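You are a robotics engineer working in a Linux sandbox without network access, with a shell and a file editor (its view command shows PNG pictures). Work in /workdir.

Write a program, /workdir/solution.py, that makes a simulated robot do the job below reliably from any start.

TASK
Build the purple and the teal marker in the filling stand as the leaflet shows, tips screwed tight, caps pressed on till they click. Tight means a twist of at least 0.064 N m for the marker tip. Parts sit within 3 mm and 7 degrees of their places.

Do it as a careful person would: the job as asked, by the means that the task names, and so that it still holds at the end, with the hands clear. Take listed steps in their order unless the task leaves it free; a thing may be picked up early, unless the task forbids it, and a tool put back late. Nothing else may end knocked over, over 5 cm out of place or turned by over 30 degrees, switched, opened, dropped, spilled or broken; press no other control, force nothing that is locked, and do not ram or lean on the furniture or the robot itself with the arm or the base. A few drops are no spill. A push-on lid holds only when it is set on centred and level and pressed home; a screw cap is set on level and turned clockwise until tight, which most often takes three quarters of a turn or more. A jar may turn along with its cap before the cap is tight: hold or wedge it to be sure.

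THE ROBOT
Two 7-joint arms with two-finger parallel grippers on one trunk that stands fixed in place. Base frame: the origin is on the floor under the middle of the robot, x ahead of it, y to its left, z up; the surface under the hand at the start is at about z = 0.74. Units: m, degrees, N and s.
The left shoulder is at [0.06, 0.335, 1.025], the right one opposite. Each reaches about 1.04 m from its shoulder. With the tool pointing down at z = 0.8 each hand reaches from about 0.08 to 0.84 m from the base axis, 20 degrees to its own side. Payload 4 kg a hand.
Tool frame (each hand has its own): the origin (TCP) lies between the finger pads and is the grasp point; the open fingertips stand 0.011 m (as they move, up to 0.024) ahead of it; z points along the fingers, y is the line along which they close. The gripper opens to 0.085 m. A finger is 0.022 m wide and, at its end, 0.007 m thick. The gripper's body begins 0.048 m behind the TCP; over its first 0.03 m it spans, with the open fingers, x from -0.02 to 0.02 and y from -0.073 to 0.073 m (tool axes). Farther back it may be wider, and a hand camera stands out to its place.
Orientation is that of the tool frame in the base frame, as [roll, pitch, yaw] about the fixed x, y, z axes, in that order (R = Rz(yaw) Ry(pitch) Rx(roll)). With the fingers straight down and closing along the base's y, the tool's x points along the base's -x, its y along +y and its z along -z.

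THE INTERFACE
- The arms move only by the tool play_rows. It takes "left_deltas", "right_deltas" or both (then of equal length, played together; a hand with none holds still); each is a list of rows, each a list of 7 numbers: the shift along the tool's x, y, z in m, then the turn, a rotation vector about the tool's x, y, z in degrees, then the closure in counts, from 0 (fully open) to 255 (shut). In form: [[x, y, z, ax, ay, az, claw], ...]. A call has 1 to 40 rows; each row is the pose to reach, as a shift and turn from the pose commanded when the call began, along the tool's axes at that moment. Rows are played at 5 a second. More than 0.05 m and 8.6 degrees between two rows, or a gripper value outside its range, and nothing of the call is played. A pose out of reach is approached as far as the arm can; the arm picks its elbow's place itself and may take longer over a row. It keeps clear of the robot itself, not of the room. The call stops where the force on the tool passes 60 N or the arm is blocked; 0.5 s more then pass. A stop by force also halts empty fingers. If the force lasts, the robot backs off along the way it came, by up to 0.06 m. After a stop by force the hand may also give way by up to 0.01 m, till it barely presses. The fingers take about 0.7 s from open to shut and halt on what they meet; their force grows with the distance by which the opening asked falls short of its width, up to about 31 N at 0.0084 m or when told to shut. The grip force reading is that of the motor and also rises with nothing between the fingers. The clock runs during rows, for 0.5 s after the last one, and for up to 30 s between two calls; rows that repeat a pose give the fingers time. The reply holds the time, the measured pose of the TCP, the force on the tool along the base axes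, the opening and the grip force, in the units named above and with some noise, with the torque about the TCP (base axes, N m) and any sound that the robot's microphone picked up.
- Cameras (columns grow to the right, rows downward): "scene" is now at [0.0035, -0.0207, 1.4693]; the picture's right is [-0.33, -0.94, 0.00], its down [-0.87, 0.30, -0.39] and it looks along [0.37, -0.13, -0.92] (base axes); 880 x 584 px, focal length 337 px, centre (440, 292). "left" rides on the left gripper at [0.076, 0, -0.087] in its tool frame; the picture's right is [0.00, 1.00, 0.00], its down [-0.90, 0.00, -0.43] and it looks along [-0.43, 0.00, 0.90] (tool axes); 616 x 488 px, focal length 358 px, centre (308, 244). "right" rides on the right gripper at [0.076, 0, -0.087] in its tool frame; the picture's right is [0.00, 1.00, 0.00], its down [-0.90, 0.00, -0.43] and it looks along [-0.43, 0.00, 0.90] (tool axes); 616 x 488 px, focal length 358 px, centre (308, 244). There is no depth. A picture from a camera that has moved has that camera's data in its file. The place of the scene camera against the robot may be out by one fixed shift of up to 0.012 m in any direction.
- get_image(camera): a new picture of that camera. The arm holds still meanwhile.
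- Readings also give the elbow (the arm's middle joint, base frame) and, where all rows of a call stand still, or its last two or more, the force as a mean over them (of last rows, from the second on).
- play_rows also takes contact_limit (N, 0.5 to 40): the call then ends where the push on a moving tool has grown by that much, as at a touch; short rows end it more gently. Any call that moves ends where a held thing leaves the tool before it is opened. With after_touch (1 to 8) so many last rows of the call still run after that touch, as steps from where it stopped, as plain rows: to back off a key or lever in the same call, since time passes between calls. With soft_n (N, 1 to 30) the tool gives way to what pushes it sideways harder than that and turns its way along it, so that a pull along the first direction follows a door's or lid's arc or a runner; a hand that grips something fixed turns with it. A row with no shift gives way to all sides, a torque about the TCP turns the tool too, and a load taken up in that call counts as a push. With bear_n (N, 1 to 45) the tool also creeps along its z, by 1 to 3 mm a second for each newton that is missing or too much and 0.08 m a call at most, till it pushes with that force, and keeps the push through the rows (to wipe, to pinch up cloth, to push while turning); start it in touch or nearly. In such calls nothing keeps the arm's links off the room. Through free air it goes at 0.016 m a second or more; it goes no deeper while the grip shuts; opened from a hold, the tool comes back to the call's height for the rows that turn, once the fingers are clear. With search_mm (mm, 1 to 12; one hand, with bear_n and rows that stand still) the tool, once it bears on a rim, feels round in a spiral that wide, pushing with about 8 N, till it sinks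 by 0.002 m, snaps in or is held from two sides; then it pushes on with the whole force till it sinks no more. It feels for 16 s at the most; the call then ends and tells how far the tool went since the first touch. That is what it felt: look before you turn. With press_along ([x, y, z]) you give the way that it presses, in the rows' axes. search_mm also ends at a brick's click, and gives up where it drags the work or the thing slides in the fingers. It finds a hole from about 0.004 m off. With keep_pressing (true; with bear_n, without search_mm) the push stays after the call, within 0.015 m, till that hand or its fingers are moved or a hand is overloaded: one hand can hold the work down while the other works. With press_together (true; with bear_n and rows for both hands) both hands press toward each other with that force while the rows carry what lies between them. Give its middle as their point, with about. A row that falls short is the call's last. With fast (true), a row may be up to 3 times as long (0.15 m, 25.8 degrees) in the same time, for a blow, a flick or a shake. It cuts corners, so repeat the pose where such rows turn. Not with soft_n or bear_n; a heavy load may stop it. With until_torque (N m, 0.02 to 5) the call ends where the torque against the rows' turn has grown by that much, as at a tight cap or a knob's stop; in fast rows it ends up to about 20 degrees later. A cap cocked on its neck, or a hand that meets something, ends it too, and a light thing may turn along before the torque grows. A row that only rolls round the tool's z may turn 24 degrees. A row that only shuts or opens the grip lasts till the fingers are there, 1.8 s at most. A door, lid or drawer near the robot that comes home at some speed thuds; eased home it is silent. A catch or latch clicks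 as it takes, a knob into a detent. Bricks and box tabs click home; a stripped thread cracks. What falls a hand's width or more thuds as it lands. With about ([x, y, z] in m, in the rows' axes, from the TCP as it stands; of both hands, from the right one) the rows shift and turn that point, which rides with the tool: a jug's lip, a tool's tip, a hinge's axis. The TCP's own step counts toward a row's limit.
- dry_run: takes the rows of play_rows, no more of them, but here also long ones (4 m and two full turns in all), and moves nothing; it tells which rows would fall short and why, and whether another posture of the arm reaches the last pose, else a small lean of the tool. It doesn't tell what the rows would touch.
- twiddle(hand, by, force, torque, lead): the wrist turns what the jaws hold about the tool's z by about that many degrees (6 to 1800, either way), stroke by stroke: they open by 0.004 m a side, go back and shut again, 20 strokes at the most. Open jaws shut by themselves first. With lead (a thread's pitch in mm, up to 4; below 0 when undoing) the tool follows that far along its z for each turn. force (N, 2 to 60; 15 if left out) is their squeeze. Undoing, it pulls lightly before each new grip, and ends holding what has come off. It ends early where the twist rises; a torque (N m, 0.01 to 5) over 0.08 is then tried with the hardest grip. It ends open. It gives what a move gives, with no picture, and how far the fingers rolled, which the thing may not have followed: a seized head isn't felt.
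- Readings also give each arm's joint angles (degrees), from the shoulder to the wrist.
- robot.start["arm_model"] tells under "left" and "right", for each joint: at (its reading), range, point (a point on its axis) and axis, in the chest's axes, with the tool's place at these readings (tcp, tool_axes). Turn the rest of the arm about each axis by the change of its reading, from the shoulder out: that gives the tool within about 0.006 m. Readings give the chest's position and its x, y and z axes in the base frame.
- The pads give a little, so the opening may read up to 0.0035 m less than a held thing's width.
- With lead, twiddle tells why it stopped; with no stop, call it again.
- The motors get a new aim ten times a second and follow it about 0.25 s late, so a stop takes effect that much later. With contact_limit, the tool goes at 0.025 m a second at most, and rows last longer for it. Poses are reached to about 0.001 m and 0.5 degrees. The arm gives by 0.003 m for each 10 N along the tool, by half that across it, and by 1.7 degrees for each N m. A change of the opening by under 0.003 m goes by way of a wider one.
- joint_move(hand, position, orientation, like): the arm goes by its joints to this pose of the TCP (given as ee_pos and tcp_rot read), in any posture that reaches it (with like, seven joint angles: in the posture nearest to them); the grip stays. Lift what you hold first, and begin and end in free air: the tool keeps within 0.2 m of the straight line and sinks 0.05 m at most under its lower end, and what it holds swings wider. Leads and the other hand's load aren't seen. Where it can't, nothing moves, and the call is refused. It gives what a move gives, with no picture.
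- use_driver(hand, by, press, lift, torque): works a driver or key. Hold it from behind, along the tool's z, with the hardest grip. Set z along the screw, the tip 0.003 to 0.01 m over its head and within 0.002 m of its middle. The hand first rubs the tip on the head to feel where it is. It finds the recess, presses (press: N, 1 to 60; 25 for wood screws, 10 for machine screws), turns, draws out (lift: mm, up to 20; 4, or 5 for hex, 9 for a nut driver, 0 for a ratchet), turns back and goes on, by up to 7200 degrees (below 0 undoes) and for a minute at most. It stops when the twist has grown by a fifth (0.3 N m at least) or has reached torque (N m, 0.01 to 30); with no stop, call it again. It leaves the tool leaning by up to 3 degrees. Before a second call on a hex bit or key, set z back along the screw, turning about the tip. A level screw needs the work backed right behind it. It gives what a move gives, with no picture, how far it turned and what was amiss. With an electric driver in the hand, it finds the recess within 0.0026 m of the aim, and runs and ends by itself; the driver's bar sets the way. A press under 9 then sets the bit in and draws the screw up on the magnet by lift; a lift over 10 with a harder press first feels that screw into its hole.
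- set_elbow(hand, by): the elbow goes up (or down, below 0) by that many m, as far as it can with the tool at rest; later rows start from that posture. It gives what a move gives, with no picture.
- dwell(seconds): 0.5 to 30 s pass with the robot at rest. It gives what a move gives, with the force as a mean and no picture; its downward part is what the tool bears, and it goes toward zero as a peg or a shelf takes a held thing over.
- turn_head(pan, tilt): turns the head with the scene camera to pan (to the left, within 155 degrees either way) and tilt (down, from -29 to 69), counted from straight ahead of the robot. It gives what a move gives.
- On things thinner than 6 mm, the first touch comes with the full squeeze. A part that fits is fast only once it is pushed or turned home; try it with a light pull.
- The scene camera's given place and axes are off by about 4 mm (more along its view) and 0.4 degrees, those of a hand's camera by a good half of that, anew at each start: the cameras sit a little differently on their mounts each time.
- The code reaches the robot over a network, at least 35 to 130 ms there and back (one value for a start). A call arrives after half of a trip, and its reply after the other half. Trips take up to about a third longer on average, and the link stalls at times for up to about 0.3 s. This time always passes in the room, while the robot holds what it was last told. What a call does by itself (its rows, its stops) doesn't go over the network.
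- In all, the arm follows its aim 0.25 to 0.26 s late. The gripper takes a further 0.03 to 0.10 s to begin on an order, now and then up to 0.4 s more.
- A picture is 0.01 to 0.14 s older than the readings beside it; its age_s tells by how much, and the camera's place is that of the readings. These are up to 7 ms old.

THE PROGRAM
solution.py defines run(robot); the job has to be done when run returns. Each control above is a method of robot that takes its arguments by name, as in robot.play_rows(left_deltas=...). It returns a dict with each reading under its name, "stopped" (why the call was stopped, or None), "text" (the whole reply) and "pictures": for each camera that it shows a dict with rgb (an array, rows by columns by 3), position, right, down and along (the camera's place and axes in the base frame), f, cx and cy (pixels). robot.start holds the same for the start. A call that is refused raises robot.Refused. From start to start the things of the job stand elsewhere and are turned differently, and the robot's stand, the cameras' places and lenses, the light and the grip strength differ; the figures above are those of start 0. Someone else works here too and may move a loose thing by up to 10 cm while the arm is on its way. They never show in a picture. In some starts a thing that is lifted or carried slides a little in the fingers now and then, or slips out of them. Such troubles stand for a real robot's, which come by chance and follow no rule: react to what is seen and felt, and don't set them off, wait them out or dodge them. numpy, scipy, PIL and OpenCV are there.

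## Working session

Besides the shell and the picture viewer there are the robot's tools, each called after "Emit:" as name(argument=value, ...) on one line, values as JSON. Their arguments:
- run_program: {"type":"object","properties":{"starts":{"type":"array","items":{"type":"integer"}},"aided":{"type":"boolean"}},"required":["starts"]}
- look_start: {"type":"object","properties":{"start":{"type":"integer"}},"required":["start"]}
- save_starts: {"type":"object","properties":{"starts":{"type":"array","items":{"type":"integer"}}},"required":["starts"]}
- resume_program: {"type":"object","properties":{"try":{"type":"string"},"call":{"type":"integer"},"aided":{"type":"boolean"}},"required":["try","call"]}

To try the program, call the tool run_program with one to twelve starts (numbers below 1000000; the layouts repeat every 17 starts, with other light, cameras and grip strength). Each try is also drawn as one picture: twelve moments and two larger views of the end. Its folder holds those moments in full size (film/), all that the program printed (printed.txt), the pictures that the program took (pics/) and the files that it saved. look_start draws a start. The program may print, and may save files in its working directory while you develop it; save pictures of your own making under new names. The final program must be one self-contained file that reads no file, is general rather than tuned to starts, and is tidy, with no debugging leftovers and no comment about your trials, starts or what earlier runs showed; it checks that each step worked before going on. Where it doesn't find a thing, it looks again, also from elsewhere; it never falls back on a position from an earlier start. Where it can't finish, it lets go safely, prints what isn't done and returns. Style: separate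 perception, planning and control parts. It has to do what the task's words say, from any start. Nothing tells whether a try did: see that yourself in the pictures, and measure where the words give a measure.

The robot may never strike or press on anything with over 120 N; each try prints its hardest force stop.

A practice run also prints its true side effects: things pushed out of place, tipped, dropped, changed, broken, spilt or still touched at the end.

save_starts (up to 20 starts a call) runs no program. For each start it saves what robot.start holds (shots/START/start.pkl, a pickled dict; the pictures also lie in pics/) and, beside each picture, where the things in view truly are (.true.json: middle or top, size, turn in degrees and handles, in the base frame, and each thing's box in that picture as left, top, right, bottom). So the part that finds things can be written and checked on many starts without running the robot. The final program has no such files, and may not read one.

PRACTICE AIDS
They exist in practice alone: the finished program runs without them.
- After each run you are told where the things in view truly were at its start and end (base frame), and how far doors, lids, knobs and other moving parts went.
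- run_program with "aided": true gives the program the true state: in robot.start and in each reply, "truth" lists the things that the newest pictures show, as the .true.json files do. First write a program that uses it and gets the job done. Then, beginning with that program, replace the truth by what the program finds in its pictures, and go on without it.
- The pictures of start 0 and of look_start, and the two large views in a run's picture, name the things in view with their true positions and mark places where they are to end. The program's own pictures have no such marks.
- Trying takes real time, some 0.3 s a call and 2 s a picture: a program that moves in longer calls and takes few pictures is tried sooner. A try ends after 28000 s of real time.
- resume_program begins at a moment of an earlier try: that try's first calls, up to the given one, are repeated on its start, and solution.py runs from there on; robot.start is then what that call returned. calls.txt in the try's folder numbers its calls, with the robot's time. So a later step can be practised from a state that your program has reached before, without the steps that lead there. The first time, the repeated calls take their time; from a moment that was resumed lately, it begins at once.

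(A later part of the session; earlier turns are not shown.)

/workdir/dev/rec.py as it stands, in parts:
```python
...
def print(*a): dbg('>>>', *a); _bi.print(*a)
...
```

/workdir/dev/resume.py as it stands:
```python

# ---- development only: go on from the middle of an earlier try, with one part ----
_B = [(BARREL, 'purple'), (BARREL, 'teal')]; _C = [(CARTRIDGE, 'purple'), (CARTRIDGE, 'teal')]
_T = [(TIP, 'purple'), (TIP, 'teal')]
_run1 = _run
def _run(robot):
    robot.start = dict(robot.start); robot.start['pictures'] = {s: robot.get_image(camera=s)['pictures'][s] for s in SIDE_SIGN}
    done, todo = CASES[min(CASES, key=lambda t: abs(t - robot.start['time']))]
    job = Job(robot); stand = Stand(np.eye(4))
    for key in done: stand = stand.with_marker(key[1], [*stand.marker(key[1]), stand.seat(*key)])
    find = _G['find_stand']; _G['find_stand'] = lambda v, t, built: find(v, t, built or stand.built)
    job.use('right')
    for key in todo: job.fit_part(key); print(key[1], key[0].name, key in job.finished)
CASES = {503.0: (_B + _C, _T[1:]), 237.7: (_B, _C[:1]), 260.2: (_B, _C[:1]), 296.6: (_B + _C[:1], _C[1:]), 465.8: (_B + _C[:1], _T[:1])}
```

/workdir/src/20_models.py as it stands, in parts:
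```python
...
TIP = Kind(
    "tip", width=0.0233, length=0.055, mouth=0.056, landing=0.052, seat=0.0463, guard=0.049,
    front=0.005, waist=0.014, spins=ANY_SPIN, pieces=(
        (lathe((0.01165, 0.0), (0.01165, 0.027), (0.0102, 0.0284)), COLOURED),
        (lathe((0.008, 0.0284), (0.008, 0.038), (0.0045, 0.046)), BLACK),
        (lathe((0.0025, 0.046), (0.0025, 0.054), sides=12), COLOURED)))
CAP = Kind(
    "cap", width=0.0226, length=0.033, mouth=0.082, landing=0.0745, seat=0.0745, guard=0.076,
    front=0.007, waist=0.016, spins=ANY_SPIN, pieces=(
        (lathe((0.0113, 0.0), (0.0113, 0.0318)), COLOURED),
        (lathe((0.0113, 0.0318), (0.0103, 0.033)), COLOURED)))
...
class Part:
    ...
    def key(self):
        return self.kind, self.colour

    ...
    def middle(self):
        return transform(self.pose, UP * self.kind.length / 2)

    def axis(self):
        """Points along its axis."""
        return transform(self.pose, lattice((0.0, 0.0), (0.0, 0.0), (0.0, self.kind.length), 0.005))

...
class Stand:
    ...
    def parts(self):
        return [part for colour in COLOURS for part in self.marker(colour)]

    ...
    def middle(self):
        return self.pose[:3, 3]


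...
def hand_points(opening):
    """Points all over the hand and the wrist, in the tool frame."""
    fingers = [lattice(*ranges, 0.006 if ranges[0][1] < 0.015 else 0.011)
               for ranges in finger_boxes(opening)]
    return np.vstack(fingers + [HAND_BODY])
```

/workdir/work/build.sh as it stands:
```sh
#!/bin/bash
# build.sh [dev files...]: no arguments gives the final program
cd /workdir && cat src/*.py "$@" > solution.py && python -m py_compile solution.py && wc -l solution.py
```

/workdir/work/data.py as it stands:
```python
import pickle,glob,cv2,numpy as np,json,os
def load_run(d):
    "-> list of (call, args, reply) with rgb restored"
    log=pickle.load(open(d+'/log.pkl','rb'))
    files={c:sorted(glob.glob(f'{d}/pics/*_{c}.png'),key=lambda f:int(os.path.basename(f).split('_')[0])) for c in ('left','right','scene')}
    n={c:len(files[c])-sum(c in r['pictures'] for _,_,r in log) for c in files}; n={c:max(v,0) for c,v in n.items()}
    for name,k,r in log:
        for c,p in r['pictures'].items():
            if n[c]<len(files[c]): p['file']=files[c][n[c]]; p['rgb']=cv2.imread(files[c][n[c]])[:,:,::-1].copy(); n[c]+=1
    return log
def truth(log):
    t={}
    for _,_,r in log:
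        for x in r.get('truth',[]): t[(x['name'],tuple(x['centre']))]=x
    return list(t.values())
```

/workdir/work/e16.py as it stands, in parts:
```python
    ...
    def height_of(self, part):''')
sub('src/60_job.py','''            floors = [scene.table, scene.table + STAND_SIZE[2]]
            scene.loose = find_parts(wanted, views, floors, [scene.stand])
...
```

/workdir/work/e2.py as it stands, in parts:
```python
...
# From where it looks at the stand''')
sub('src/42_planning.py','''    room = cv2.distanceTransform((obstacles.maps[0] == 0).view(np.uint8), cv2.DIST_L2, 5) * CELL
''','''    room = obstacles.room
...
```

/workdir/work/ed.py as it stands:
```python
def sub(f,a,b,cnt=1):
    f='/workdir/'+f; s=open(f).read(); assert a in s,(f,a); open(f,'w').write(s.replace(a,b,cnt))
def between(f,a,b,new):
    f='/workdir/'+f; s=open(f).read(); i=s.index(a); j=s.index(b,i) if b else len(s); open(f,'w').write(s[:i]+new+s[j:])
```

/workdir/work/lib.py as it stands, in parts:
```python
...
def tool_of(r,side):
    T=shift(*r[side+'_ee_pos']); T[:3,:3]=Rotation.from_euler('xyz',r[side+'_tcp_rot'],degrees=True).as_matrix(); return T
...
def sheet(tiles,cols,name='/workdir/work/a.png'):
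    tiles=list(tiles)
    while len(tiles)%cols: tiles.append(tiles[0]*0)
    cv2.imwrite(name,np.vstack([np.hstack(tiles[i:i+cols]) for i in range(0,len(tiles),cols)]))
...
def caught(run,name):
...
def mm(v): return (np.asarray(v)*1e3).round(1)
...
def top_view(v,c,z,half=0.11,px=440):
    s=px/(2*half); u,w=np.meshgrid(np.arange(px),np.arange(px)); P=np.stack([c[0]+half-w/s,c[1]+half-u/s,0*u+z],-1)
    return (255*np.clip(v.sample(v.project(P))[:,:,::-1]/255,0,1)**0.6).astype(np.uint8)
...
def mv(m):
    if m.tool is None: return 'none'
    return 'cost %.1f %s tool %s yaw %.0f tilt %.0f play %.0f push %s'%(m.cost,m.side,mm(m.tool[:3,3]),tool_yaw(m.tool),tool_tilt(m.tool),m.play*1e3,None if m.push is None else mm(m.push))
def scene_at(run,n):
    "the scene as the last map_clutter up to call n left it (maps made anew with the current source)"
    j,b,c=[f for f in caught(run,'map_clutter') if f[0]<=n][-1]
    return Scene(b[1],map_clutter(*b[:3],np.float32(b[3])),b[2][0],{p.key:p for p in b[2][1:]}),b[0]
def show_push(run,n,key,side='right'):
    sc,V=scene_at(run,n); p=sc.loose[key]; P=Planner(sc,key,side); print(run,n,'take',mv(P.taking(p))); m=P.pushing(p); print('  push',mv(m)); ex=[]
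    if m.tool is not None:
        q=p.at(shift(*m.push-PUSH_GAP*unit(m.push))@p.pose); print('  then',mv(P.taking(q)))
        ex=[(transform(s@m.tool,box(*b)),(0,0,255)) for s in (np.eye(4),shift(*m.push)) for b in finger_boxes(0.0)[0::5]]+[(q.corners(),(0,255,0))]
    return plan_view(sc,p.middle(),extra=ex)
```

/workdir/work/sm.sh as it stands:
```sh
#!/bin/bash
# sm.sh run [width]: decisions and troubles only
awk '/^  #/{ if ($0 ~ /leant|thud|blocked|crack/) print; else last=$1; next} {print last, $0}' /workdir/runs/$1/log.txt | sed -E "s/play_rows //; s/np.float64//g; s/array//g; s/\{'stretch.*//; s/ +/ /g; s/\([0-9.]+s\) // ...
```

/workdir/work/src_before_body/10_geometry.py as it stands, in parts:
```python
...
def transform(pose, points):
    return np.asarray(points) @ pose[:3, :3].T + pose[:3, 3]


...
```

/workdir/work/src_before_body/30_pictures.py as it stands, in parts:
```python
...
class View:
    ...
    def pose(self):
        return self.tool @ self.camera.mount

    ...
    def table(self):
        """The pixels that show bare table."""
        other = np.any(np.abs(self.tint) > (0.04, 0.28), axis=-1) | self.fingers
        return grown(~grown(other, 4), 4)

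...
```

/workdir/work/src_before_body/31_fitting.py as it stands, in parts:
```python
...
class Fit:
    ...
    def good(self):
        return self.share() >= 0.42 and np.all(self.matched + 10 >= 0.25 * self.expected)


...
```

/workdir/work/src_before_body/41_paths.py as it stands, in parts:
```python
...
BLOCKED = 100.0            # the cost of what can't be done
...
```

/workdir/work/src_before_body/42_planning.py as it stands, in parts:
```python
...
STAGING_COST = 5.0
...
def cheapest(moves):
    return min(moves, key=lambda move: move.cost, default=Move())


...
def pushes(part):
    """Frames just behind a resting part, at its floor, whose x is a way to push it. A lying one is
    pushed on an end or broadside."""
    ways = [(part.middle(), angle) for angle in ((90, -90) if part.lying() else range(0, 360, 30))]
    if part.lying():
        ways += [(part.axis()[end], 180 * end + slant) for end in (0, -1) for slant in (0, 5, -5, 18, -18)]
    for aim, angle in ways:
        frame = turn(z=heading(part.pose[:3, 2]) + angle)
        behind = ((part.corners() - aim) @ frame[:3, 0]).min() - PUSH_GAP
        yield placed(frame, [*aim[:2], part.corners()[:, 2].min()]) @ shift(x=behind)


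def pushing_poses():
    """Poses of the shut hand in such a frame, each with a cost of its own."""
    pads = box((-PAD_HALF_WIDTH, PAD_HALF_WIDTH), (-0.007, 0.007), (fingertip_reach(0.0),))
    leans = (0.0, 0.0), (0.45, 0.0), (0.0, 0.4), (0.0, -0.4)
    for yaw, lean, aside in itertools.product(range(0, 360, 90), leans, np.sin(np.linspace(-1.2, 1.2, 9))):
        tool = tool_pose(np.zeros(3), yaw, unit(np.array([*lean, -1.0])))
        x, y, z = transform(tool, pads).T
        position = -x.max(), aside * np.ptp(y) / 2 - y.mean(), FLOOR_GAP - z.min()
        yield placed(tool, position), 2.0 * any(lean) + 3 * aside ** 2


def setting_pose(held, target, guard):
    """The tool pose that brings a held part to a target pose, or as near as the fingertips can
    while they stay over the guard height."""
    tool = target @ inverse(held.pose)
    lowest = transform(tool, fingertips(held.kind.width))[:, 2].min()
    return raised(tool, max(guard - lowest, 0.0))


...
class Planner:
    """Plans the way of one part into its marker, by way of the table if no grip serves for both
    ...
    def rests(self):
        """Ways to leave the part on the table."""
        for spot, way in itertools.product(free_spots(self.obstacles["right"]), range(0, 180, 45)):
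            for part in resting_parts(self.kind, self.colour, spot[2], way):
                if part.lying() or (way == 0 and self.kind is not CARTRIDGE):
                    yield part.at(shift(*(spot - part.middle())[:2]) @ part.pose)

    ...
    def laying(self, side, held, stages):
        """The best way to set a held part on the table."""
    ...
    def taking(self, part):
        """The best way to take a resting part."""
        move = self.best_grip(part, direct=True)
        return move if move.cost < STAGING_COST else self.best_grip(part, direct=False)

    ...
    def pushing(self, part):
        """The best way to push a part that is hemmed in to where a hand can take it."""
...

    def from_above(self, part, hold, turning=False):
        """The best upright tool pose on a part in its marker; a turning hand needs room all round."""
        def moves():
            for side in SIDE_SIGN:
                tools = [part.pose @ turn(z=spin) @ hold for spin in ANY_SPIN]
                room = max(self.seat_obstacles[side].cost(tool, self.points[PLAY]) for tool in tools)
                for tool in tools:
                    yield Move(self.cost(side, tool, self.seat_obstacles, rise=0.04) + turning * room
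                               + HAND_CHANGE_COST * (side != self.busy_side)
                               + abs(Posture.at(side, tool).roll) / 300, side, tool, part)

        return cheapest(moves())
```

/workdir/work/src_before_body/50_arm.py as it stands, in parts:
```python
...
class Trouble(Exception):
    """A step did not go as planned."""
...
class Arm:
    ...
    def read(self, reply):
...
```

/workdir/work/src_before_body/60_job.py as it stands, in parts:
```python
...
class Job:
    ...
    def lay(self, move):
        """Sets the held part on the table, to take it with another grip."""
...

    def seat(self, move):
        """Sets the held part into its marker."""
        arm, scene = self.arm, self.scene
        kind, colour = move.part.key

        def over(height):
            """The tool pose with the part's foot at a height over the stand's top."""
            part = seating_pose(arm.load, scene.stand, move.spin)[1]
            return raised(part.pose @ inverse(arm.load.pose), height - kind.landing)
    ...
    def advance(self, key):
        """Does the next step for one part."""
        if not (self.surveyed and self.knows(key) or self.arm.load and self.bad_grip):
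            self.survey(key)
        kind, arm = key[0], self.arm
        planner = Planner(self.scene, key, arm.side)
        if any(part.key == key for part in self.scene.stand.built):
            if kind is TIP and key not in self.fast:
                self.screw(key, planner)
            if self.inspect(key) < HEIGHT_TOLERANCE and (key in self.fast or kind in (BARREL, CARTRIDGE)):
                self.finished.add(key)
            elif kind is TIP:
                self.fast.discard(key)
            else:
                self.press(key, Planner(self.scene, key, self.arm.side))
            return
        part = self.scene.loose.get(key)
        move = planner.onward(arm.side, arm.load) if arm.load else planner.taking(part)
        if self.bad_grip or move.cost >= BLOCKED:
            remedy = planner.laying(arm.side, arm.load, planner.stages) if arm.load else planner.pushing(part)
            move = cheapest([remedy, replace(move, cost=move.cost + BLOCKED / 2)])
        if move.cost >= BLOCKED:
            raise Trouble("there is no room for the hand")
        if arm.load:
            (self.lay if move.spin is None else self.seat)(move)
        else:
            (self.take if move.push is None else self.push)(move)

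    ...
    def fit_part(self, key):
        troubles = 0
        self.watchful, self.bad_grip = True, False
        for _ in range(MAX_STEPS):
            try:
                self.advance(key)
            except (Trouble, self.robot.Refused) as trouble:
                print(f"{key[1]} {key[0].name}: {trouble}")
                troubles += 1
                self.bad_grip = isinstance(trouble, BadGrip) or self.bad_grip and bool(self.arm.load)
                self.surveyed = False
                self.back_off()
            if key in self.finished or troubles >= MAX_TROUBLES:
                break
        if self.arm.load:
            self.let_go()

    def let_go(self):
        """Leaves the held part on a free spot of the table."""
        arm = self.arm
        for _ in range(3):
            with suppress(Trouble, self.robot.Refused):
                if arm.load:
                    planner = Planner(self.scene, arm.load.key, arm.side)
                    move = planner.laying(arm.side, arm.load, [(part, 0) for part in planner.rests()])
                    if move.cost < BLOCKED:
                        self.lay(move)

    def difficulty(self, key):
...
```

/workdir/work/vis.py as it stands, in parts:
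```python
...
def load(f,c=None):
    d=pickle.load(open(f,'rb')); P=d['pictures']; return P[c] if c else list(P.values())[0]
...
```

View /workdir/work/a.png

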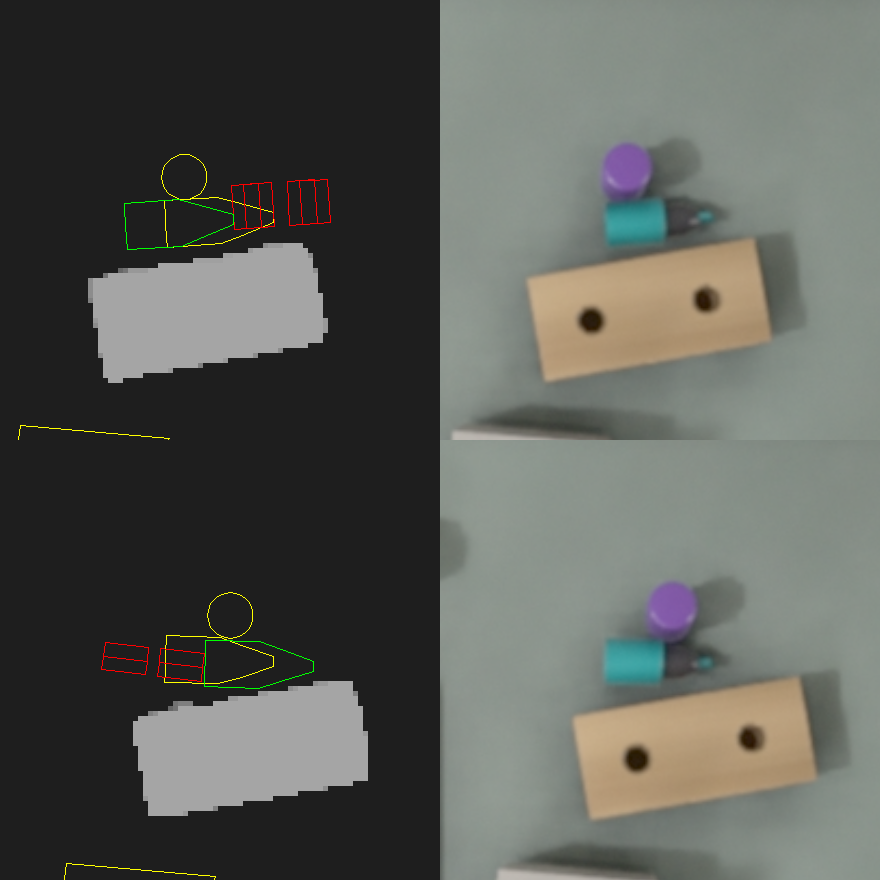

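```bash
cd /workdir/work; python - <<'E'
from ed import *
sub('src/42_planning.py','''    def from_above(self''','''    def freeing(self, part):
        """The best way to free a part that is hemmed in: to push it, or to take a neighbour away."""
        def taking_away(other):
            move = Planner(self.scene, other.key, self.busy_side).taking(other)
            rest = {key: loose for key, loose in self.scene.loose.items() if key != other.key}
            after = Planner(replace(self.scene, loose=rest), self.key, self.busy_side)
            return replace(move, cost=move.cost + STAGING_COST
                           + min(after.taking(part).cost, after.pushing(part).cost))

        neighbours = [other for key, other in self.scene.loose.items() if key != self.key
                      and not other.doubtful and np.linalg.norm(other.middle() - part.middle()) < 0.08]
        return cheapest([self.pushing(part), *map(taking_away, neighbours)])

    def from_above(self''')
sub('src/60_job.py','''        kind, arm = key[0], self.arm
        planner = Planner(self.scene, key, arm.side)
''','''        kind, arm = key[0], self.arm
        if arm.load and arm.load.key != key:
            return self.put_aside()
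        planner = Planner(self.scene, key, arm.side)
''')
sub('src/60_job.py','planner.pushing(part)','planner.freeing(part)')
sub('src/60_job.py','''        if self.arm.load:
            self.let_go()

    def let_go(self):
        """Leaves the held part on a free spot of the table."""
        arm = self.arm
        for _ in range(3):
            with suppress(Trouble, self.robot.Refused):
                if arm.load:
                    planner = Planner(self.scene, arm.load.key, arm.side)
                    move = planner.laying(arm.side, arm.load, [(part, 0) for part in planner.rests()])
                    if move.cost < BLOCKED:
                        self.lay(move)
''','''        for _ in range(3):
            with suppress(Trouble, self.robot.Refused):
                if self.arm.load:
                    self.put_aside()
''')
sub('src/60_job.py','''    def seat(self, move):''','''    def put_aside(self):
        """Leaves the held part on a free spot of the table, for later or for good."""
        arm = self.arm
        planner = Planner(self.scene, arm.load.key, arm.side)
        move = planner.laying(arm.side, arm.load, [(part, min(cost, 30)) for part, cost in planner.stages])
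        if move.cost >= BLOCKED:
            raise Trouble("there is no room to lay it down")
        self.lay(move)

    def seat(self, move):''')
E
python - <<'E'
from lib import *
import time
for n in (506,554,625,671):
    sc,V=scene_at('025_start12',n); p=sc.loose[(TIP,'teal')]; t=time.time()
    m=Planner(sc,p.key,'right').freeing(p); print(n,m.part,mv(m),'%.0fs'%(time.time()-t))
    sc.loose.pop((CAP,'purple')); P=Planner(sc,p.key,'right'); print('   then',mv(P.taking(p)),'|',mv(P.pushing(p)))
E
grep -n "^  #47[0-4] " ../runs/025_start12/log.txt | cut -c1-150; sed -n '468,476p' ../runs/025_start12/calls.txt | cut -c1-120;  grep -n "^  #60[0-4] " ../runs/025_start9/log.txt | cut -c1-150
```

```text
506 purple cap cost 22.3 right tool [704.2  34.9 772.8] yaw -165 tilt 12 play 16 push None 3s
   then none | cost 10.6 left tool [680.8  73.8 768.4] yaw 99 tilt 24 play 16 push [ 13.4 -87.    0. ]
554 teal tip cost 43.0 left tool [684.9  87.8 766. ] yaw 83 tilt 0 play 16 push [ -3.2 -27.8   0. ] 3s
   then none | cost 14.4 left tool [675.7  97.9 768.4] yaw 106 tilt 24 play 16 push [ 24.9 -84.4   0. ]
625 purple cap cost 22.8 right tool [701.9  36.1 773.4] yaw 180 tilt 24 play 16 push None 3s
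   then none | cost 11.4 left tool [676.9  80.1 768.4] yaw 102 tilt 24 play 16 push [ 18.8 -86.    0. ]
671 purple cap cost 21.1 right tool [704.2  35.  772.8] yaw -150 tilt 12 play 16 push None 3s
   then none | cost 14.7 left tool [684.3  57.8 766.8] yaw -175 tilt 24 play 16 push [  8.2 -87.6   0. ]
619:  #470 play_rows t=840.4 r 3  [0.7079, 0.0803, 0.9323] [-179.4, -22.9, 38.2] F [-0.4, 0.1, 1.1] w 0.0386 J [29, 54, -6, 47, 2, 57, 6] E [0.36, -0.
620:  #471 dwell t=841.5 r 0 {'seconds': 0.5} [0.7079, 0.0803, 0.9322] [-179.4, -22.9, 38.2] F [0.5, -0.1, 0.7] w 0.0386 J [29, 54, -6, 47, 2, 57, 6] 
622:  #472 play_rows t=842.7 r 2  [0.708, 0.0803, 0.9322] [-179.4, -22.9, 38.2] F [-0.5, 1.2, 0.1] w 0.05 J [29, 54, -6, 47, 2, 57, 6] E [0.36, -0.17,
623:  #473 play_rows t=845.6 r 8  [0.7103, 0.0807, 0.9999] [-179.4, -22.9, 38.2] F [0.3, 0.5, 0.0] w 0.05 J [29, 53, -6, 36, 2, 68, 6] E [0.36, -0.17,
625:  #474 play_rows t=848.0 r 6  [0.5665, -0.0356, 1.0187] [-179.0, -22.5, 67.0] F [-0.1, 0.4, 1.0] w 0.0851 J [8, 30, -22, 78, -5, 57, 44] E [0.27, 
468 837.0 s play_rows
469 838.8 s play_rows
470 840.4 s play_rows
471 841.5 s dwell
472 842.7 s play_rows
473 845.6 s play_rows
474 848.0 s play_rows
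475 848.8 s set_elbow
476 851.4 s play_rows
778:  #600 play_rows t=1021.0 l 3  [0.4601, 0.0174, 0.928] [179.7, -11.3, -82.7] F [0.5, -0.3, 0.3] w 0.0237 J [40, 28, 11, 93, -18, 53, 63] E [0.22, 
780:  #601 play_rows t=1022.3 l 3  [0.4598, 0.0176, 0.928] [179.7, -11.3, -82.7] F [0.5, 0.2, 0.5] w 0.0386 J [40, 28, 11, 94, -18, 53, 63] E [0.22, 0
781:  #602 dwell t=1023.4 l 0 {'seconds': 0.5} [0.4598, 0.0176, 0.928] [179.7, -11.3, -82.7] F [-0.5, 0.5, -0.1] w 0.0386 J [40, 28, 11, 94, -18, 53, 
783:  #603 play_rows t=1024.8 l 2  [0.4598, 0.0176, 0.928] [179.7, -11.3, -82.7] F [-0.5, -1.3, -0.5] w 0.0502 J [40, 28, 11, 94, -18, 53, 63] E [0.22
784:  #604 play_rows t=1026.9 l 8  [0.4592, 0.0159, 0.9993] [179.7, -11.3, -82.7] F [-0.2, 0.7, 0.1] w 0.0502 J [42, 24, 14, 86, -16, 65, 60] E [0.19,
```

```bash
cd /workdir; sed -i 's/^CASES = .*/CASES = {845.6: (_B + _C + _T[:1], _T[1:]), 1026.9: (_B + _C + _T[1:], _T[:1])}/' dev/resume.py; work/build.sh dev/rec.py dev/hooks.py dev/resume.py
```

```text
2350 solution.py
```

Emit:
resume_program(try="025_start12", call=473, aided=true)

```text
start 12: the program ran to its end; ended at 1340 s after 234 calls; force stops 0; side effects: none; picture: runs/027_start12/film.png
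truly, at the start (base frame, m): filling stand middle [0.506, 0.093, 0.759], turned 4.0 degrees; marker barrel middle [0.468, 0.004, 0.751], turned -62.0 degrees; ink cartridge middle [0.645, -0.003, 0.79], turned -80.0 degrees; marker barrel middle [0.696, -0.082, 0.751], turned -90.0 degrees; ink cartridge middle [0.635, 0.052, 0.79], turned -80.0 degrees; marker tip middle [0.62, -0.18, 0.767], turned 45.0 degrees; marker cap middle [0.706, 0.036, 0.756], turned 35.0 degrees; marker tip middle [0.732, 0.087, 0.767], turned -71.0 degrees; marker cap middle [0.672, -0.176, 0.756], turned 21.0 degrees; communion board middle [0.6, 0.295, 0.752], turned -90.0 degrees; cartridge block middle [0.64, 0.025, 0.754], turned -80.0 degrees
truly, at the end (base frame, m): filling stand middle [0.505, 0.087, 0.759], turned -5.0 degrees; marker barrel middle [0.465, 0.09, 0.791], turned -5.0 degrees; marker barrel middle [0.545, 0.083, 0.791], turned -5.0 degrees; marker tip middle [0.465, 0.09, 0.852], turned -151.0 degrees; marker cap middle [0.524, -0.159, 0.756], turned -43.0 degrees; marker tip middle [0.545, 0.083, 0.852], turned 132.0 degrees; marker cap middle [0.672, -0.176, 0.756], turned 21.0 degrees; cartridge block middle [0.639, 0.025, 0.754], turned -80.0 degrees; communion cup middle [0.73, 0.185, 0.759], turned -90.0 degrees; communion board middle [0.6, 0.295, 0.752], turned -90.0 degrees; communion cup middle [0.725, 0.25, 0.759], turned -90.0 degrees; communion cup middle [0.73, 0.315, 0.759], turned -90.0 degrees; communion cup middle [0.725, 0.38, 0.759], turned -90.0 degrees; marker leaflet middle [0.919, -0.03, 0.873], turned -90.0 degrees; brass cross middle [0.74, 0.445, 0.792], turned -90.0 degrees; flask cap middle [0.565, 0.485, 0.748], turned 90.0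 degrees
teal tip True
```

Emit:
resume_program(try="025_start9", call=604, aided=true)

```text
start 9: the program ran to its end; ended at 1686 s after 404 calls; force stops 0; side effects: none; picture: runs/028_start9/film.png
truly, at the start (base frame, m): filling stand middle [0.44, 0.089, 0.759], turned -17.0 degrees; marker barrel middle [0.475, -0.012, 0.751], turned -101.0 degrees; ink cartridge middle [0.583, 0.005, 0.79], turned -82.0 degrees; marker barrel middle [0.508, -0.123, 0.751], turned -90.0 degrees; ink cartridge middle [0.575, 0.06, 0.79], turned -82.0 degrees; marker tip middle [0.573, -0.185, 0.767], turned 163.0 degrees; marker cap middle [0.699, -0.162, 0.756], turned 175.0 degrees; marker tip middle [0.645, 0.026, 0.767], turned 81.0 degrees; marker cap middle [0.617, -0.094, 0.756], turned 5.0 degrees; communion board middle [0.55, 0.295, 0.752], turned -90.0 degrees; communion cup middle [0.675, 0.25, 0.759], turned -90.0 degrees; communion cup middle [0.68, 0.185, 0.759], turned -90.0 degrees; communion cup middle [0.68, 0.315, 0.759], turned -90.0 degrees; cartridge block middle [0.579, 0.033, 0.754], turned -82.0 degrees; communion cup middle [0.675, 0.38, 0.759], turned -90.0 degrees; juice flask middle [0.605, 0.485, 0.779], turned -90.0 degrees
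truly, at the end (base frame, m): filling stand middle [0.44, 0.095, 0.759], turned -27.0 degrees; marker barrel middle [0.404, 0.113, 0.791], turned 63.0 degrees; ink cartridge middle [0.404, 0.112, 0.804], turned -114.0 degrees; marker barrel middle [0.476, 0.077, 0.791], turned -118.0 degrees; marker tip middle [0.445, 0.07, 0.79], turned 23.0 degrees; marker cap middle [0.699, -0.162, 0.756], turned 175.0 degrees; marker tip middle [0.476, 0.077, 0.852], turned -178.0 degrees; marker cap middle [0.617, -0.094, 0.756], turned 5.0 degrees; cartridge block middle [0.579, 0.033, 0.754], turned -82.0 degrees; communion board middle [0.55, 0.295, 0.752], turned -90.0 degrees; communion cup middle [0.675, 0.25, 0.759], turned -90.0 degrees; communion cup middle [0.68, 0.315, 0.759], turned -90.0 degrees; communion cup middle [0.675, 0.38, 0.759], turned -90.0 degrees; flask cap middle [0.515, 0.485, 0.748], turned 90.0 degrees
purple tip: there is no room for the hand
purple tip: there is no room for the hand
purple tip: there is no room for the hand
purple tip: there is no room for the hand
purple tip: there is no room for the hand
purple tip False
```

```bash
cd /workdir/work; ./sm.sh 028_start9 | head -32; ./sm.sh 027_start12 | grep "==\|>>>"; python - <<'E'
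from lib import *
T=[]
N=[i for i,a,r in caught('028_start9','find_stray')][:2]
for n in N:
    T.append(show_push('028_start9',n,(TIP,'purple'),'left'))
    sc,V=scene_at('028_start9',n); p=sc.loose[(TIP,'purple')]
    T.append(top_view(V[-1],p.middle(),sc.table+0.05))
sheet(T,2)
E
```

```text
#5 == survey purple tip
#22 * find_stand [435.1 97.8 778. ] -23.3
#35 * calibrate True [440.4 94.6 778.1] [75.8 2.7 -89.8] 0.2
#35 * find_parts teal cap [616 -94 757] | purple cap [698 -161 757] MISSING purple tip
#35 * fit_marker [0.1 -0. 0. ] 0.17 seat [404.6 112.4] [155 96 111 0 36 153] [201 169 138 0 51 242]
#35 * measure_top None
#35 == search purple tip
#51 * find_stray purple tip [445.8 62.8 790.5] heading 105 TRUE-EST [-0.8 0.2 -0.5] tilt 88/87
#51 == push cost 38.2 right purple tip tool [468. 12.8 804.5] yaw -147 tilt 24 lean 139 spin None lying True PUSH [-15.2 23.5 0. ] 
#55 * track_resting [445.7 62.5 790.5] moved [-0. -0.3 0. ] 0.9 TRUE-EST [-0.7 0.5 -0.5] tilt 88/87
#57 * track_resting [445.9 62.3 790.5] moved [0.2 -0.2 0. ] 0.8 TRUE-EST [-0.9 0.7 -0.5] tilt 88/87
#60 * track_resting [446. 62.3 790.5] moved [0.1 -0. 0. ] 0.1 TRUE-EST [-1. 0.7 -0.5] tilt 88/87
#64 == survey purple tip
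#81 * find_stand [440.3 94.6 778.1] -26.6
#81 * find_parts teal cap [616 -94 757] | purple cap [698 -161 757] MISSING purple tip
#81 * fit_marker [0.1 0. 0. ] 0.08 seat [404.4 112.3] [171 108 129 0 29 156] [207 189 155 0 40 242]
#81 * measure_top None
#81 == search purple tip
#94 * find_stray purple tip [440.5 75.9 789.8] heading 109 TRUE-EST [-0.5 0.1 -0.8] tilt 90/90
#94 == push cost 40.7 right purple tip tool [448. 18.3 806.6] yaw 91 tilt 24 lean -114 spin None lying True PUSH [-0.5 28. 0. ] 
#102 * track_resting [440.2 75.9 789.8] moved [-0.3 0. 0. ] 0.8 TRUE-EST [-0.2 0.1 -0.8] tilt 90/90
#104 * track_resting [440.2 75.9 789.8] moved [0. 0. 0.] 0.5 TRUE-EST [-0.2 0.1 -0.8] tilt 90/90
#106 * track_resting [440.2 75.9 789.8] moved [-0. -0. 0.] 0.1 TRUE-EST [-0.2 0.1 -0.8] tilt 90/90
#112 == survey purple tip
#131 * find_stand [440.3 94.6 778.1] -26.5
#131 * find_parts teal cap [616 -94 757] | purple cap [698 -161 757] MISSING purple tip
#131 * fit_marker [0.1 0. 0. ] 0.19 seat [404.5 112.3] [173 103 126 0 43 154] [217 188 155 0 48 242]
#131 * measure_top None
#131 == search purple tip
#145 * find_stray purple tip [441.2 84.3 790.2] heading 101 TRUE-EST [-0.2 -0.3 -0.2] tilt 90/90
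#145 == push cost 22.9 left purple tip tool [445.2 134.5 805.5] yaw 173 tilt 24 lean -38 spin None lying True PUSH [-5.9 -47.6 0. ] 
#166 * calibrate True [440.4 94.9 778.1] [76.9 -1.8 -88.6] 0.33
#3 == survey teal tip
#37 == search teal tip
#54 == take cost 22.5 right purple cap tool [704.9 34.7 773. ] yaw -165 tilt 12 lean 12 spin None 
#65 == lay cost 0.1 right purple cap tool [522.3 -157.7 773.6] yaw 120 tilt 12 lean 12 spin None 
#72 == push cost 10.8 left teal tip tool [680.8 73.5 768.6] yaw 98 tilt 24 lean 114 spin None lying True PUSH [12.8 -87.1 0. ] 
#111 == survey teal tip
#128 == search teal tip
#142 == push cost 8.1 right teal tip tool [658.2 -55.5 766.3] yaw -174 tilt 0 lean 63 spin None lying True PUSH [27.8 2.9 0. ] 
#159 == survey teal tip
#176 == search teal tip
#189 == take cost 4.0 right teal tip tool [708.7 -49.6 768.2] yaw -78 tilt 35 lean -55 spin None lying True 
#202 == seat cost 0.0 right teal tip tool [551.4 68. 857.4] yaw 115 tilt 55 lean -55 spin 120 
#215 == screw teal tip
#215 == come_over cost 0.7 right teal tip tool [544.7 82.6 859.2] yaw -141 tilt 0 lean 0 spin None 
#229 == inspect teal tip
#234 >>> teal tip True
028_start9 51 take none
  push cost 38.4 left tool [468.   12.8 804.5] yaw -147 tilt 24 play 16 push [-15.2  23.5   0. ]
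  then none
028_start9 94 take none
  push cost 40.1 left tool [448.   18.3 806.6] yaw 91 tilt 24 play 16 push [-0.5 28.   0. ]
  then none
```

View /workdir/work/a.png

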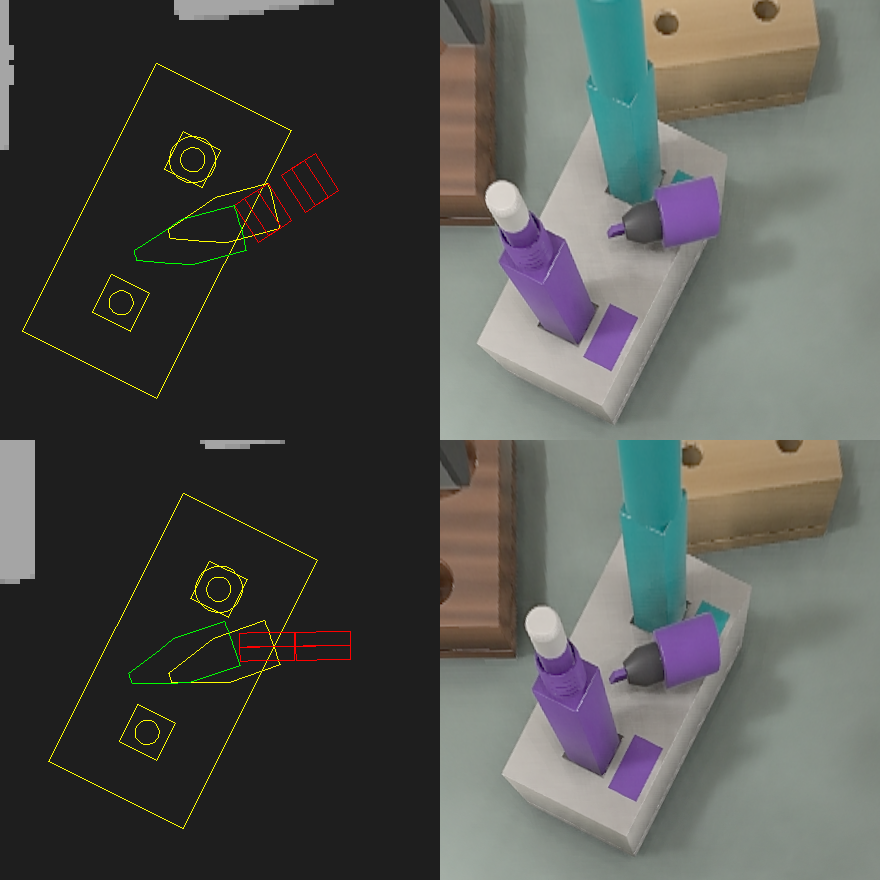

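```bash
cd /workdir/work; ./sm.sh 028_start9 | tail -n +33 | grep -v "find_stand\|fit_marker\|measure_top\|find_parts" | head -32; grep "^  #17[0-9] " ../runs/028_start9/log.txt | cut -c1-230; python - <<'E'
from lib import *
T=[]
N=[i for i,a,r in caught('028_start9','find_stray')][2:4]
for n in N:
    T.append(show_push('028_start9',n,(TIP,'purple'),'left'))
    sc,V=scene_at('028_start9',n); p=sc.loose[(TIP,'purple')]
    T.append(top_view(V[-1],p.middle(),sc.table+0.05))
sheet(T,2)
E
```

```text
#169 * track_resting [441.4 84.4 790.2] moved [0.1 0.1 0. ] 0.4 TRUE-EST [-0.4 -0.4 -0.2] tilt 90/90
#171 * track_resting [441.6 84.5 790.2] moved [0.2 0.1 0. ] 0.5 TRUE-EST [-0.6 -0.5 -0.2] tilt 90/90
#174 * track_resting [441.7 84.6 790.2] moved [0.1 0.1 0. ] 0.4 TRUE-EST [-0.7 -0.6 -0.2] tilt 90/90
#179 == survey purple tip
#198 == search purple tip
#212 * find_stray purple tip [444.1 63. 789.8] heading 118 TRUE-EST [-0.1 -0. -0.8] tilt 90/90
#212 == push cost 40.1 left purple tip tool [462.2 7.5 806.7] yaw 100 tilt 24 lean -114 spin None lying True PUSH [-4.7 27.6 0. ] 
#217 * track_resting [444.1 63.2 789.8] moved [0. 0.2 0. ] 1.3 TRUE-EST [-0.1 -0.2 -0.8] tilt 90/90
#219 * track_resting [444.2 63. 789.8] moved [0.1 -0.2 0. ] 0.7 TRUE-EST [-0.2 -0. -0.8] tilt 90/90
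#222 * track_resting [444.2 63. 789.8] moved [-0. -0. 0.] 0.0 TRUE-EST [-0.2 -0. -0.8] tilt 90/90
#227 == survey purple tip
#243 == search purple tip
#258 * find_stray purple tip [444.7 70.2 790.1] heading 110 TRUE-EST [0.3 -0.2 -0.1] tilt 89/89
#258 >>> purple tip: there is no room for the hand
#260 == survey purple tip
#279 == search purple tip
#294 * find_stray purple tip [444.8 70.1 790.2] heading 110 TRUE-EST [0.2 -0.1 -0.2] tilt 89/89
#294 >>> purple tip: there is no room for the hand
#296 == survey purple tip
#315 == search purple tip
#330 * find_stray purple tip [444.7 70.2 790.3] heading 110 TRUE-EST [0.3 -0.2 -0.3] tilt 89/89
#330 >>> purple tip: there is no room for the hand
#332 == survey purple tip
#351 == search purple tip
#366 * find_stray purple tip [444.8 70.3 790.2] heading 110 TRUE-EST [0.2 -0.3 -0.2] tilt 89/89
#366 >>> purple tip: there is no room for the hand
#368 == survey purple tip
#387 == search purple tip
#402 * find_stray purple tip [444.8 70.2 790.2] heading 109 TRUE-EST [0.2 -0.2 -0.2] tilt 89/89
#402 >>> purple tip: there is no room for the hand
#404 >>> purple tip False
  #170 play_rows t=1306.2 l 3  [0.446, 0.1366, 0.8407] [155.8, 0.1, -6.7] F [-0.2, 0.0, 0.4] w 0.0001 J [-4, 34, -18, 112, -25, 36, 15] E [0.29, 0.35, 1.38]  
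  #171 picture left
  #172 play_rows t=1307.4 l 2  [0.4446, 0.1337, 0.8352] [155.8, 0.0, -6.2] F [-0.2, -1.4, 0.3] w 0.0001 J [-3, 35, -18, 113, -25, 34, 15] E [0.3, 0.35, 1.37]  
  #173 play_rows t=1309.3 l 7 {'contact_limit': 4.0} [0.4443, 0.1344, 0.8049] [155.8, 0.1, -6.2] F [0.0, 0.5, 0.2] w 0.0001 J [-4, 39, -19, 114, -26, 30, 17] E [0.32, 0.35, 1.35]  
  #174 picture left
  #175 play_rows t=1310.5 l 2  [0.4443, 0.1343, 0.8061] [155.8, 0.0, -6.2] F [-0.2, -0.5, -0.9] w 0.0001 J [-4, 38, -19, 114, -26, 30, 17] E [0.32, 0.35, 1.36]  
  #176 play_rows t=1311.5 l 2  [0.4453, 0.1352, 0.805] [155.8, -0.5, -6.7] F [0.1, 0.4, -0.4] w 0.0001 J [-4, 39, -19, 114, -26, 29, 18] E [0.32, 0.36, 1.36]  
  #177 play_rows t=1314.2 l 14 {'contact_limit': 4.0} [0.4415, 0.1021, 0.805] [155.8, -0.4, -6.7] F [0.1, 0.7, 0.7] w 0.0001 J [1, 39, -19, 113, -26, 28, 14] E [0.32, 0.33, 1.35] stopped in row 11 (left hand): the force on the too
  #178 play_rows t=1315.4 l 3 {'contact_limit': 4.0} [0.442, 0.1061, 0.8048] [155.8, -0.5, -6.7] F [0.1, 0.1, -0.4] w 0.0001 J [0, 39, -19, 113, -26, 28, 15] E [0.32, 0.34, 1.36]  
  #179 play_rows t=1317.7 l 9  [0.4425, 0.107, 0.8761] [155.8, -0.5, -6.7] F [-0.2, 0.0, 0.0] w 0.0001 J [1, 30, -18, 110, -24, 39, 10] E [0.27, 0.33, 1.39]  
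028_start9 145 take none
  push cost 21.1 left tool [445.2 134.5 805.5] yaw 173 tilt 24 play 16 push [ -5.9 -47.6   0. ]
  then cost 10.5 left tool [440.   25.3 807.1] yaw 101 tilt 20 play 16 push None
028_start9 212 take none
  push cost 40.1 left tool [462.2   7.5 806.7] yaw 100 tilt 24 play 16 push [-4.7 27.6  0. ]
  then none
```

View /workdir/work/a.png

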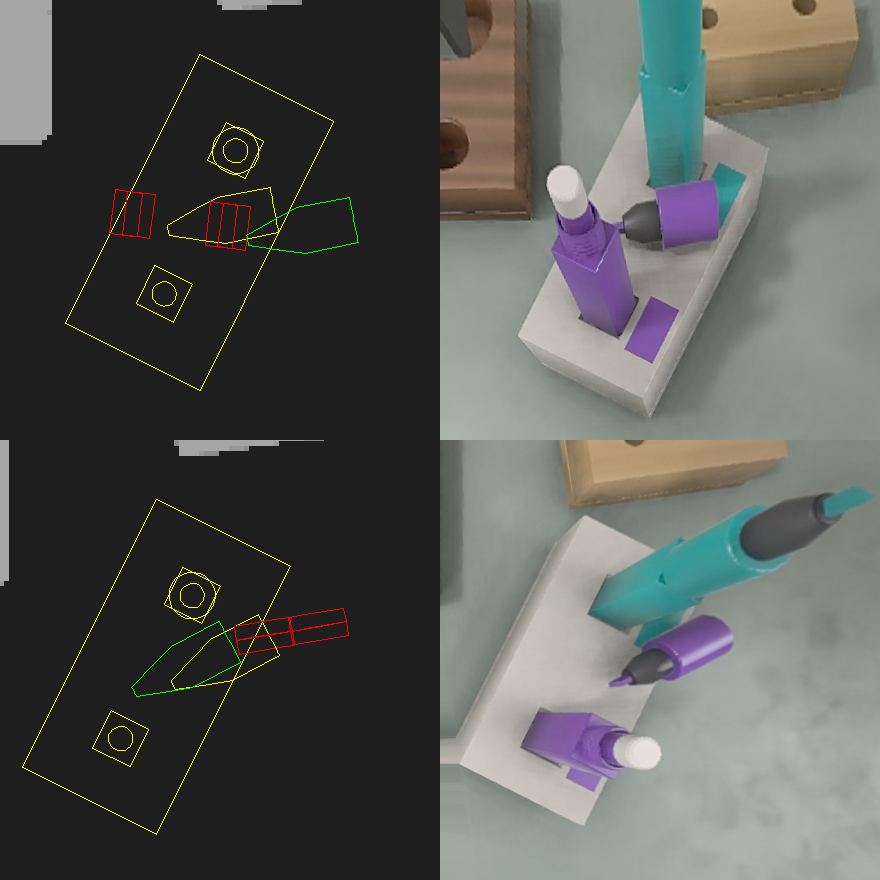

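```bash
cd /workdir/work; grep "^  #177 " ../runs/028_start9/log.txt | cut -c200-600; python - <<'E'
from lib import *
import time
log=pickle.load(open('/workdir/runs/028_start9/log.pkl','rb'))
sc,V=scene_at('028_start9',145); tool=tool_of(log[177][2],'left')
P=transform(tool,hand_points(0.0))
for p in sc.stand.parts():
    A=p.axis(); d=np.linalg.norm(P[:,None]-A[None],axis=2); i,j=np.unravel_index(d.argmin(),d.shape); print(p,mm(d.min()-p.kind.width/2),mm(hand_points(0.0)[i]))
print('lowest over stand top',mm(P[:,2].min()-sc.stand.pose[2,3]))
src=open('/workdir/src/42_planning.py').read(); a=src.index('def pushing_poses'); b=src.index('def setting_pose')
import lib
exec(src[a:b].replace('(0.45, 0.0), ','(0.45, 0.0), (0.9, 0.0), ').replace('2.0 * any(lean)','5 * np.hypot(*lean)'),lib.__dict__)
for n in (51,94,145,212,258):
    t=time.time(); show_push('028_start9',n,(TIP,'purple'),'left'); print(time.time()-t)
E
```

```text
eft hand): the force on the tool changed by as much as was asked; the commanded pose now lies on the row's line, as far along as the tool got ["stopped in row 11 (left hand): the force on the tool changed by as much as was asked; the commanded pose now lies on the row's line, as far along as the tool got"]
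purple barrel 8.3 [-19.    8.2 -29.9]
purple cartridge 12.8 [-19.    8.2 -38.9]
teal barrel 8.4 [ 19.   33.  -20.8]
teal cartridge 12.6 [ 19.   33.  -20.8]
teal tip 6.0 [ 38.  54. -76.]
lowest over stand top 1.9
028_start9 51 take none
  push cost 38.7 left tool [468.   12.8 804.5] yaw -147 tilt 24 play 16 push [-15.2  23.5   0. ]
  then none
3.8441882133483887
028_start9 94 take none
  push cost 33.7 left tool [441.2 131.3 802.7] yaw -179 tilt 42 play 16 push [  0.5 -28.    0. ]
  then cost 18.5 right tool [450.2  31.3 804.9] yaw -72 tilt 45 play 7 push None
3.5466408729553223
028_start9 145 take none
  push cost 19.8 left tool [432.2  25.8 803.2] yaw 173 tilt 42 play 16 push [ 8.4 67.5  0. ]
  then cost 4.9 left tool [448.2 146.2 805.5] yaw -79 tilt 45 play 16 push None
4.026025772094727
028_start9 212 take none
  push cost 40.3 left tool [462.2   7.5 806.7] yaw 100 tilt 24 play 16 push [-4.7 27.6  0. ]
  then none
3.201998233795166
028_start9 258 take none
  push cost 26.6 left tool [443.  125.5 802.7] yaw -178 tilt 42 play 16 push [  0.9 -28.    0. ]
  then cost 11.8 left tool [452.8  31.7 806.6] yaw 109 tilt 21 play 16 push None
3.6663718223571777
```

```bash
cd /workdir/work; python - <<'E'
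from ed import *
sub('src/42_planning.py','(0.45, 0.0), ','(0.45, 0.0), (0.9, 0.0), ')
sub('src/42_planning.py','2.0 * any(lean)','5 * np.hypot(*lean)')
sub('src/42_planning.py','''        ways += [(part.axis()[end], 180 * end + slant) for end in (0, -1) for slant in (0, 5, -5, 18, -18)]
''','''        ways += [(part.axis()[end], 180 * end + slant)
                 for end in (0, -1) for slant in (0, 5, -5, 18, -18, 40, -40)]
''')
E
python - <<'E'
from lib import *
import time
for n in (51,94,145,212,258):
    t=time.time(); show_push('028_start9',n,(TIP,'purple'),'left'); print(time.time()-t)
for n in (506,554):
    show_push('025_start12',n,(TIP,'teal'))
E
cat t41.py; python t41.py
```

```text
028_start9 51 take none
  push cost 17.8 left tool [451.5 116.8 802.3] yaw 155 tilt 42 play 16 push [-11.9 -25.4   0. ]
  then cost 10.6 left tool [442.5  25.  806.4] yaw 105 tilt 23 play 16 push None
4.336803197860718
028_start9 94 take none
  push cost 20.1 left tool [450.3 127.1 802.7] yaw 159 tilt 42 play 16 push [-17.1 -44.8   0. ]
  then cost 10.5 left tool [433.5  20.1 806.5] yaw 109 tilt 21 play 16 push None
3.9270458221435547
028_start9 145 take none
  push cost 19.8 left tool [432.2  25.8 803.2] yaw 173 tilt 42 play 16 push [ 8.4 67.5  0. ]
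  then cost 4.9 left tool [448.2 146.2 805.5] yaw -79 tilt 45 play 16 push None
4.476271152496338
028_start9 212 take none
  push cost 22.6 left tool [443.9 115.6 802.8] yaw 168 tilt 42 play 16 push [-10.2 -46.9   0. ]
  then cost 9.8 left tool [446.    7.1 806.5] yaw 117 tilt 21 play 16 push None
4.040256023406982
028_start9 258 take none
  push cost 18.4 left tool [448.9 108.  804.3] yaw 160 tilt 0 play 16 push [-30.3 -82.6   0. ]
  then cost 8.1 left tool [422.4 -17.6 804.4] yaw 110 tilt 3 play 16 push None
3.9952900409698486
025_start12 506 take none
  push cost 42.7 right tool [694.4 -32.9 766.8] yaw -176 tilt 24 play 16 push [-1.8 27.9  0. ]
  then none
025_start12 554 take none
  push cost 43.0 left tool [684.9  87.8 766. ] yaw 83 tilt 0 play 16 push [ -3.2 -27.8   0. ]
  then none
from lib import *
import time
T=[]
for run,n,kind in (('020_start0',310,'tip'),('020_start5',139,'cartridge'),('020_start14',156,'cartridge')):
    sc,V=resurvey(run,n)
    p=next(p for p in sc.loose.values() if p.kind.name==kind and p.lying()); c=p.middle()
    P=Planner(sc,p.key,'right'); t=time.time(); print(run,p.doubtful,'take',mv(P.taking(p)),'%.1f'%(time.time()-t)); t=time.time(); m=P.pushing(p); print('  push',mv(m),'%.1f'%(time.time()-t))
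    ex=[]
    if m.tool is not None:
        q=p.at(shift(*m.push-PUSH_GAP*unit(m.push))@p.pose); print('  then',mv(P.taking(q)))
        ex=[(transform(s@m.tool,box(*b)),(0,0,255)) for s in (np.eye(4),shift(*m.push)) for b in finger_boxes(0.0)[0::5]]+[(q.corners(),(0,255,0))]
    T.append(plan_view(sc,c,extra=ex))
sheet(T,3)
020_start0 True take none 0.0
  push cost 16.4 right tool [504.6 134.9 766. ] yaw -112 tilt 0 play 16 push [-62.9  25.9   0. ] 2.5
  then cost 7.6 right tool [423.6 179.7 766. ] yaw 140 tilt 0 play 16 push None
020_start5 True take none 0.1
  push cost 44.4 left tool [606.1  96.8 766.5] yaw 163 tilt 24 play 16 push [-14.2 -45.8   0. ] 2.1
  then none
020_start14 True take none 0.0
  push cost 24.5 right tool [626.4  52.8 765.6] yaw -114 tilt 0 play 16 push [-43.9  19.4   0. ] 3.3
  then cost 14.7 right tool [519.2 109.7 765.9] yaw 156 tilt 0 play 16 push None
```

```bash
cd /workdir; work/build.sh dev/rec.py dev/hooks.py dev/resume.py
```

```text
2351 solution.py
```

Emit:
resume_program(try="025_start9", call=604, aided=true)

```text
start 9: the program ran to its end; ended at 1500 s after 229 calls; force stops 0; side effects: none; picture: runs/029_start9/film.png
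truly, at the start (base frame, m): filling stand middle [0.44, 0.089, 0.759], turned -17.0 degrees; marker barrel middle [0.475, -0.012, 0.751], turned -101.0 degrees; ink cartridge middle [0.583, 0.005, 0.79], turned -82.0 degrees; marker barrel middle [0.508, -0.123, 0.751], turned -90.0 degrees; ink cartridge middle [0.575, 0.06, 0.79], turned -82.0 degrees; marker tip middle [0.573, -0.185, 0.767], turned 163.0 degrees; marker cap middle [0.699, -0.162, 0.756], turned 175.0 degrees; marker tip middle [0.645, 0.026, 0.767], turned 81.0 degrees; marker cap middle [0.617, -0.094, 0.756], turned 5.0 degrees; communion board middle [0.55, 0.295, 0.752], turned -90.0 degrees; communion cup middle [0.675, 0.25, 0.759], turned -90.0 degrees; communion cup middle [0.68, 0.185, 0.759], turned -90.0 degrees; communion cup middle [0.68, 0.315, 0.759], turned -90.0 degrees; cartridge block middle [0.579, 0.033, 0.754], turned -82.0 degrees; communion cup middle [0.675, 0.38, 0.759], turned -90.0 degrees; juice flask middle [0.605, 0.485, 0.779], turned -90.0 degrees
truly, at the end (base frame, m): filling stand middle [0.439, 0.092, 0.759], turned -37.0 degrees; marker barrel middle [0.406, 0.116, 0.791], turned 53.0 degrees; marker barrel middle [0.471, 0.068, 0.791], turned -127.0 degrees; marker tip middle [0.406, 0.116, 0.852], turned -82.0 degrees; marker cap middle [0.699, -0.162, 0.756], turned 175.0 degrees; marker tip middle [0.471, 0.068, 0.852], turned 173.0 degrees; marker cap middle [0.617, -0.094, 0.756], turned 5.0 degrees; cartridge block middle [0.579, 0.033, 0.754], turned -82.0 degrees; communion board middle [0.55, 0.295, 0.752], turned -90.0 degrees; communion cup middle [0.68, 0.315, 0.759], turned -90.0 degrees; communion cup middle [0.675, 0.38, 0.759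], turned -90.0 degrees; flask cap middle [0.515, 0.485, 0.748], turned 90.0 degrees
purple tip True
```

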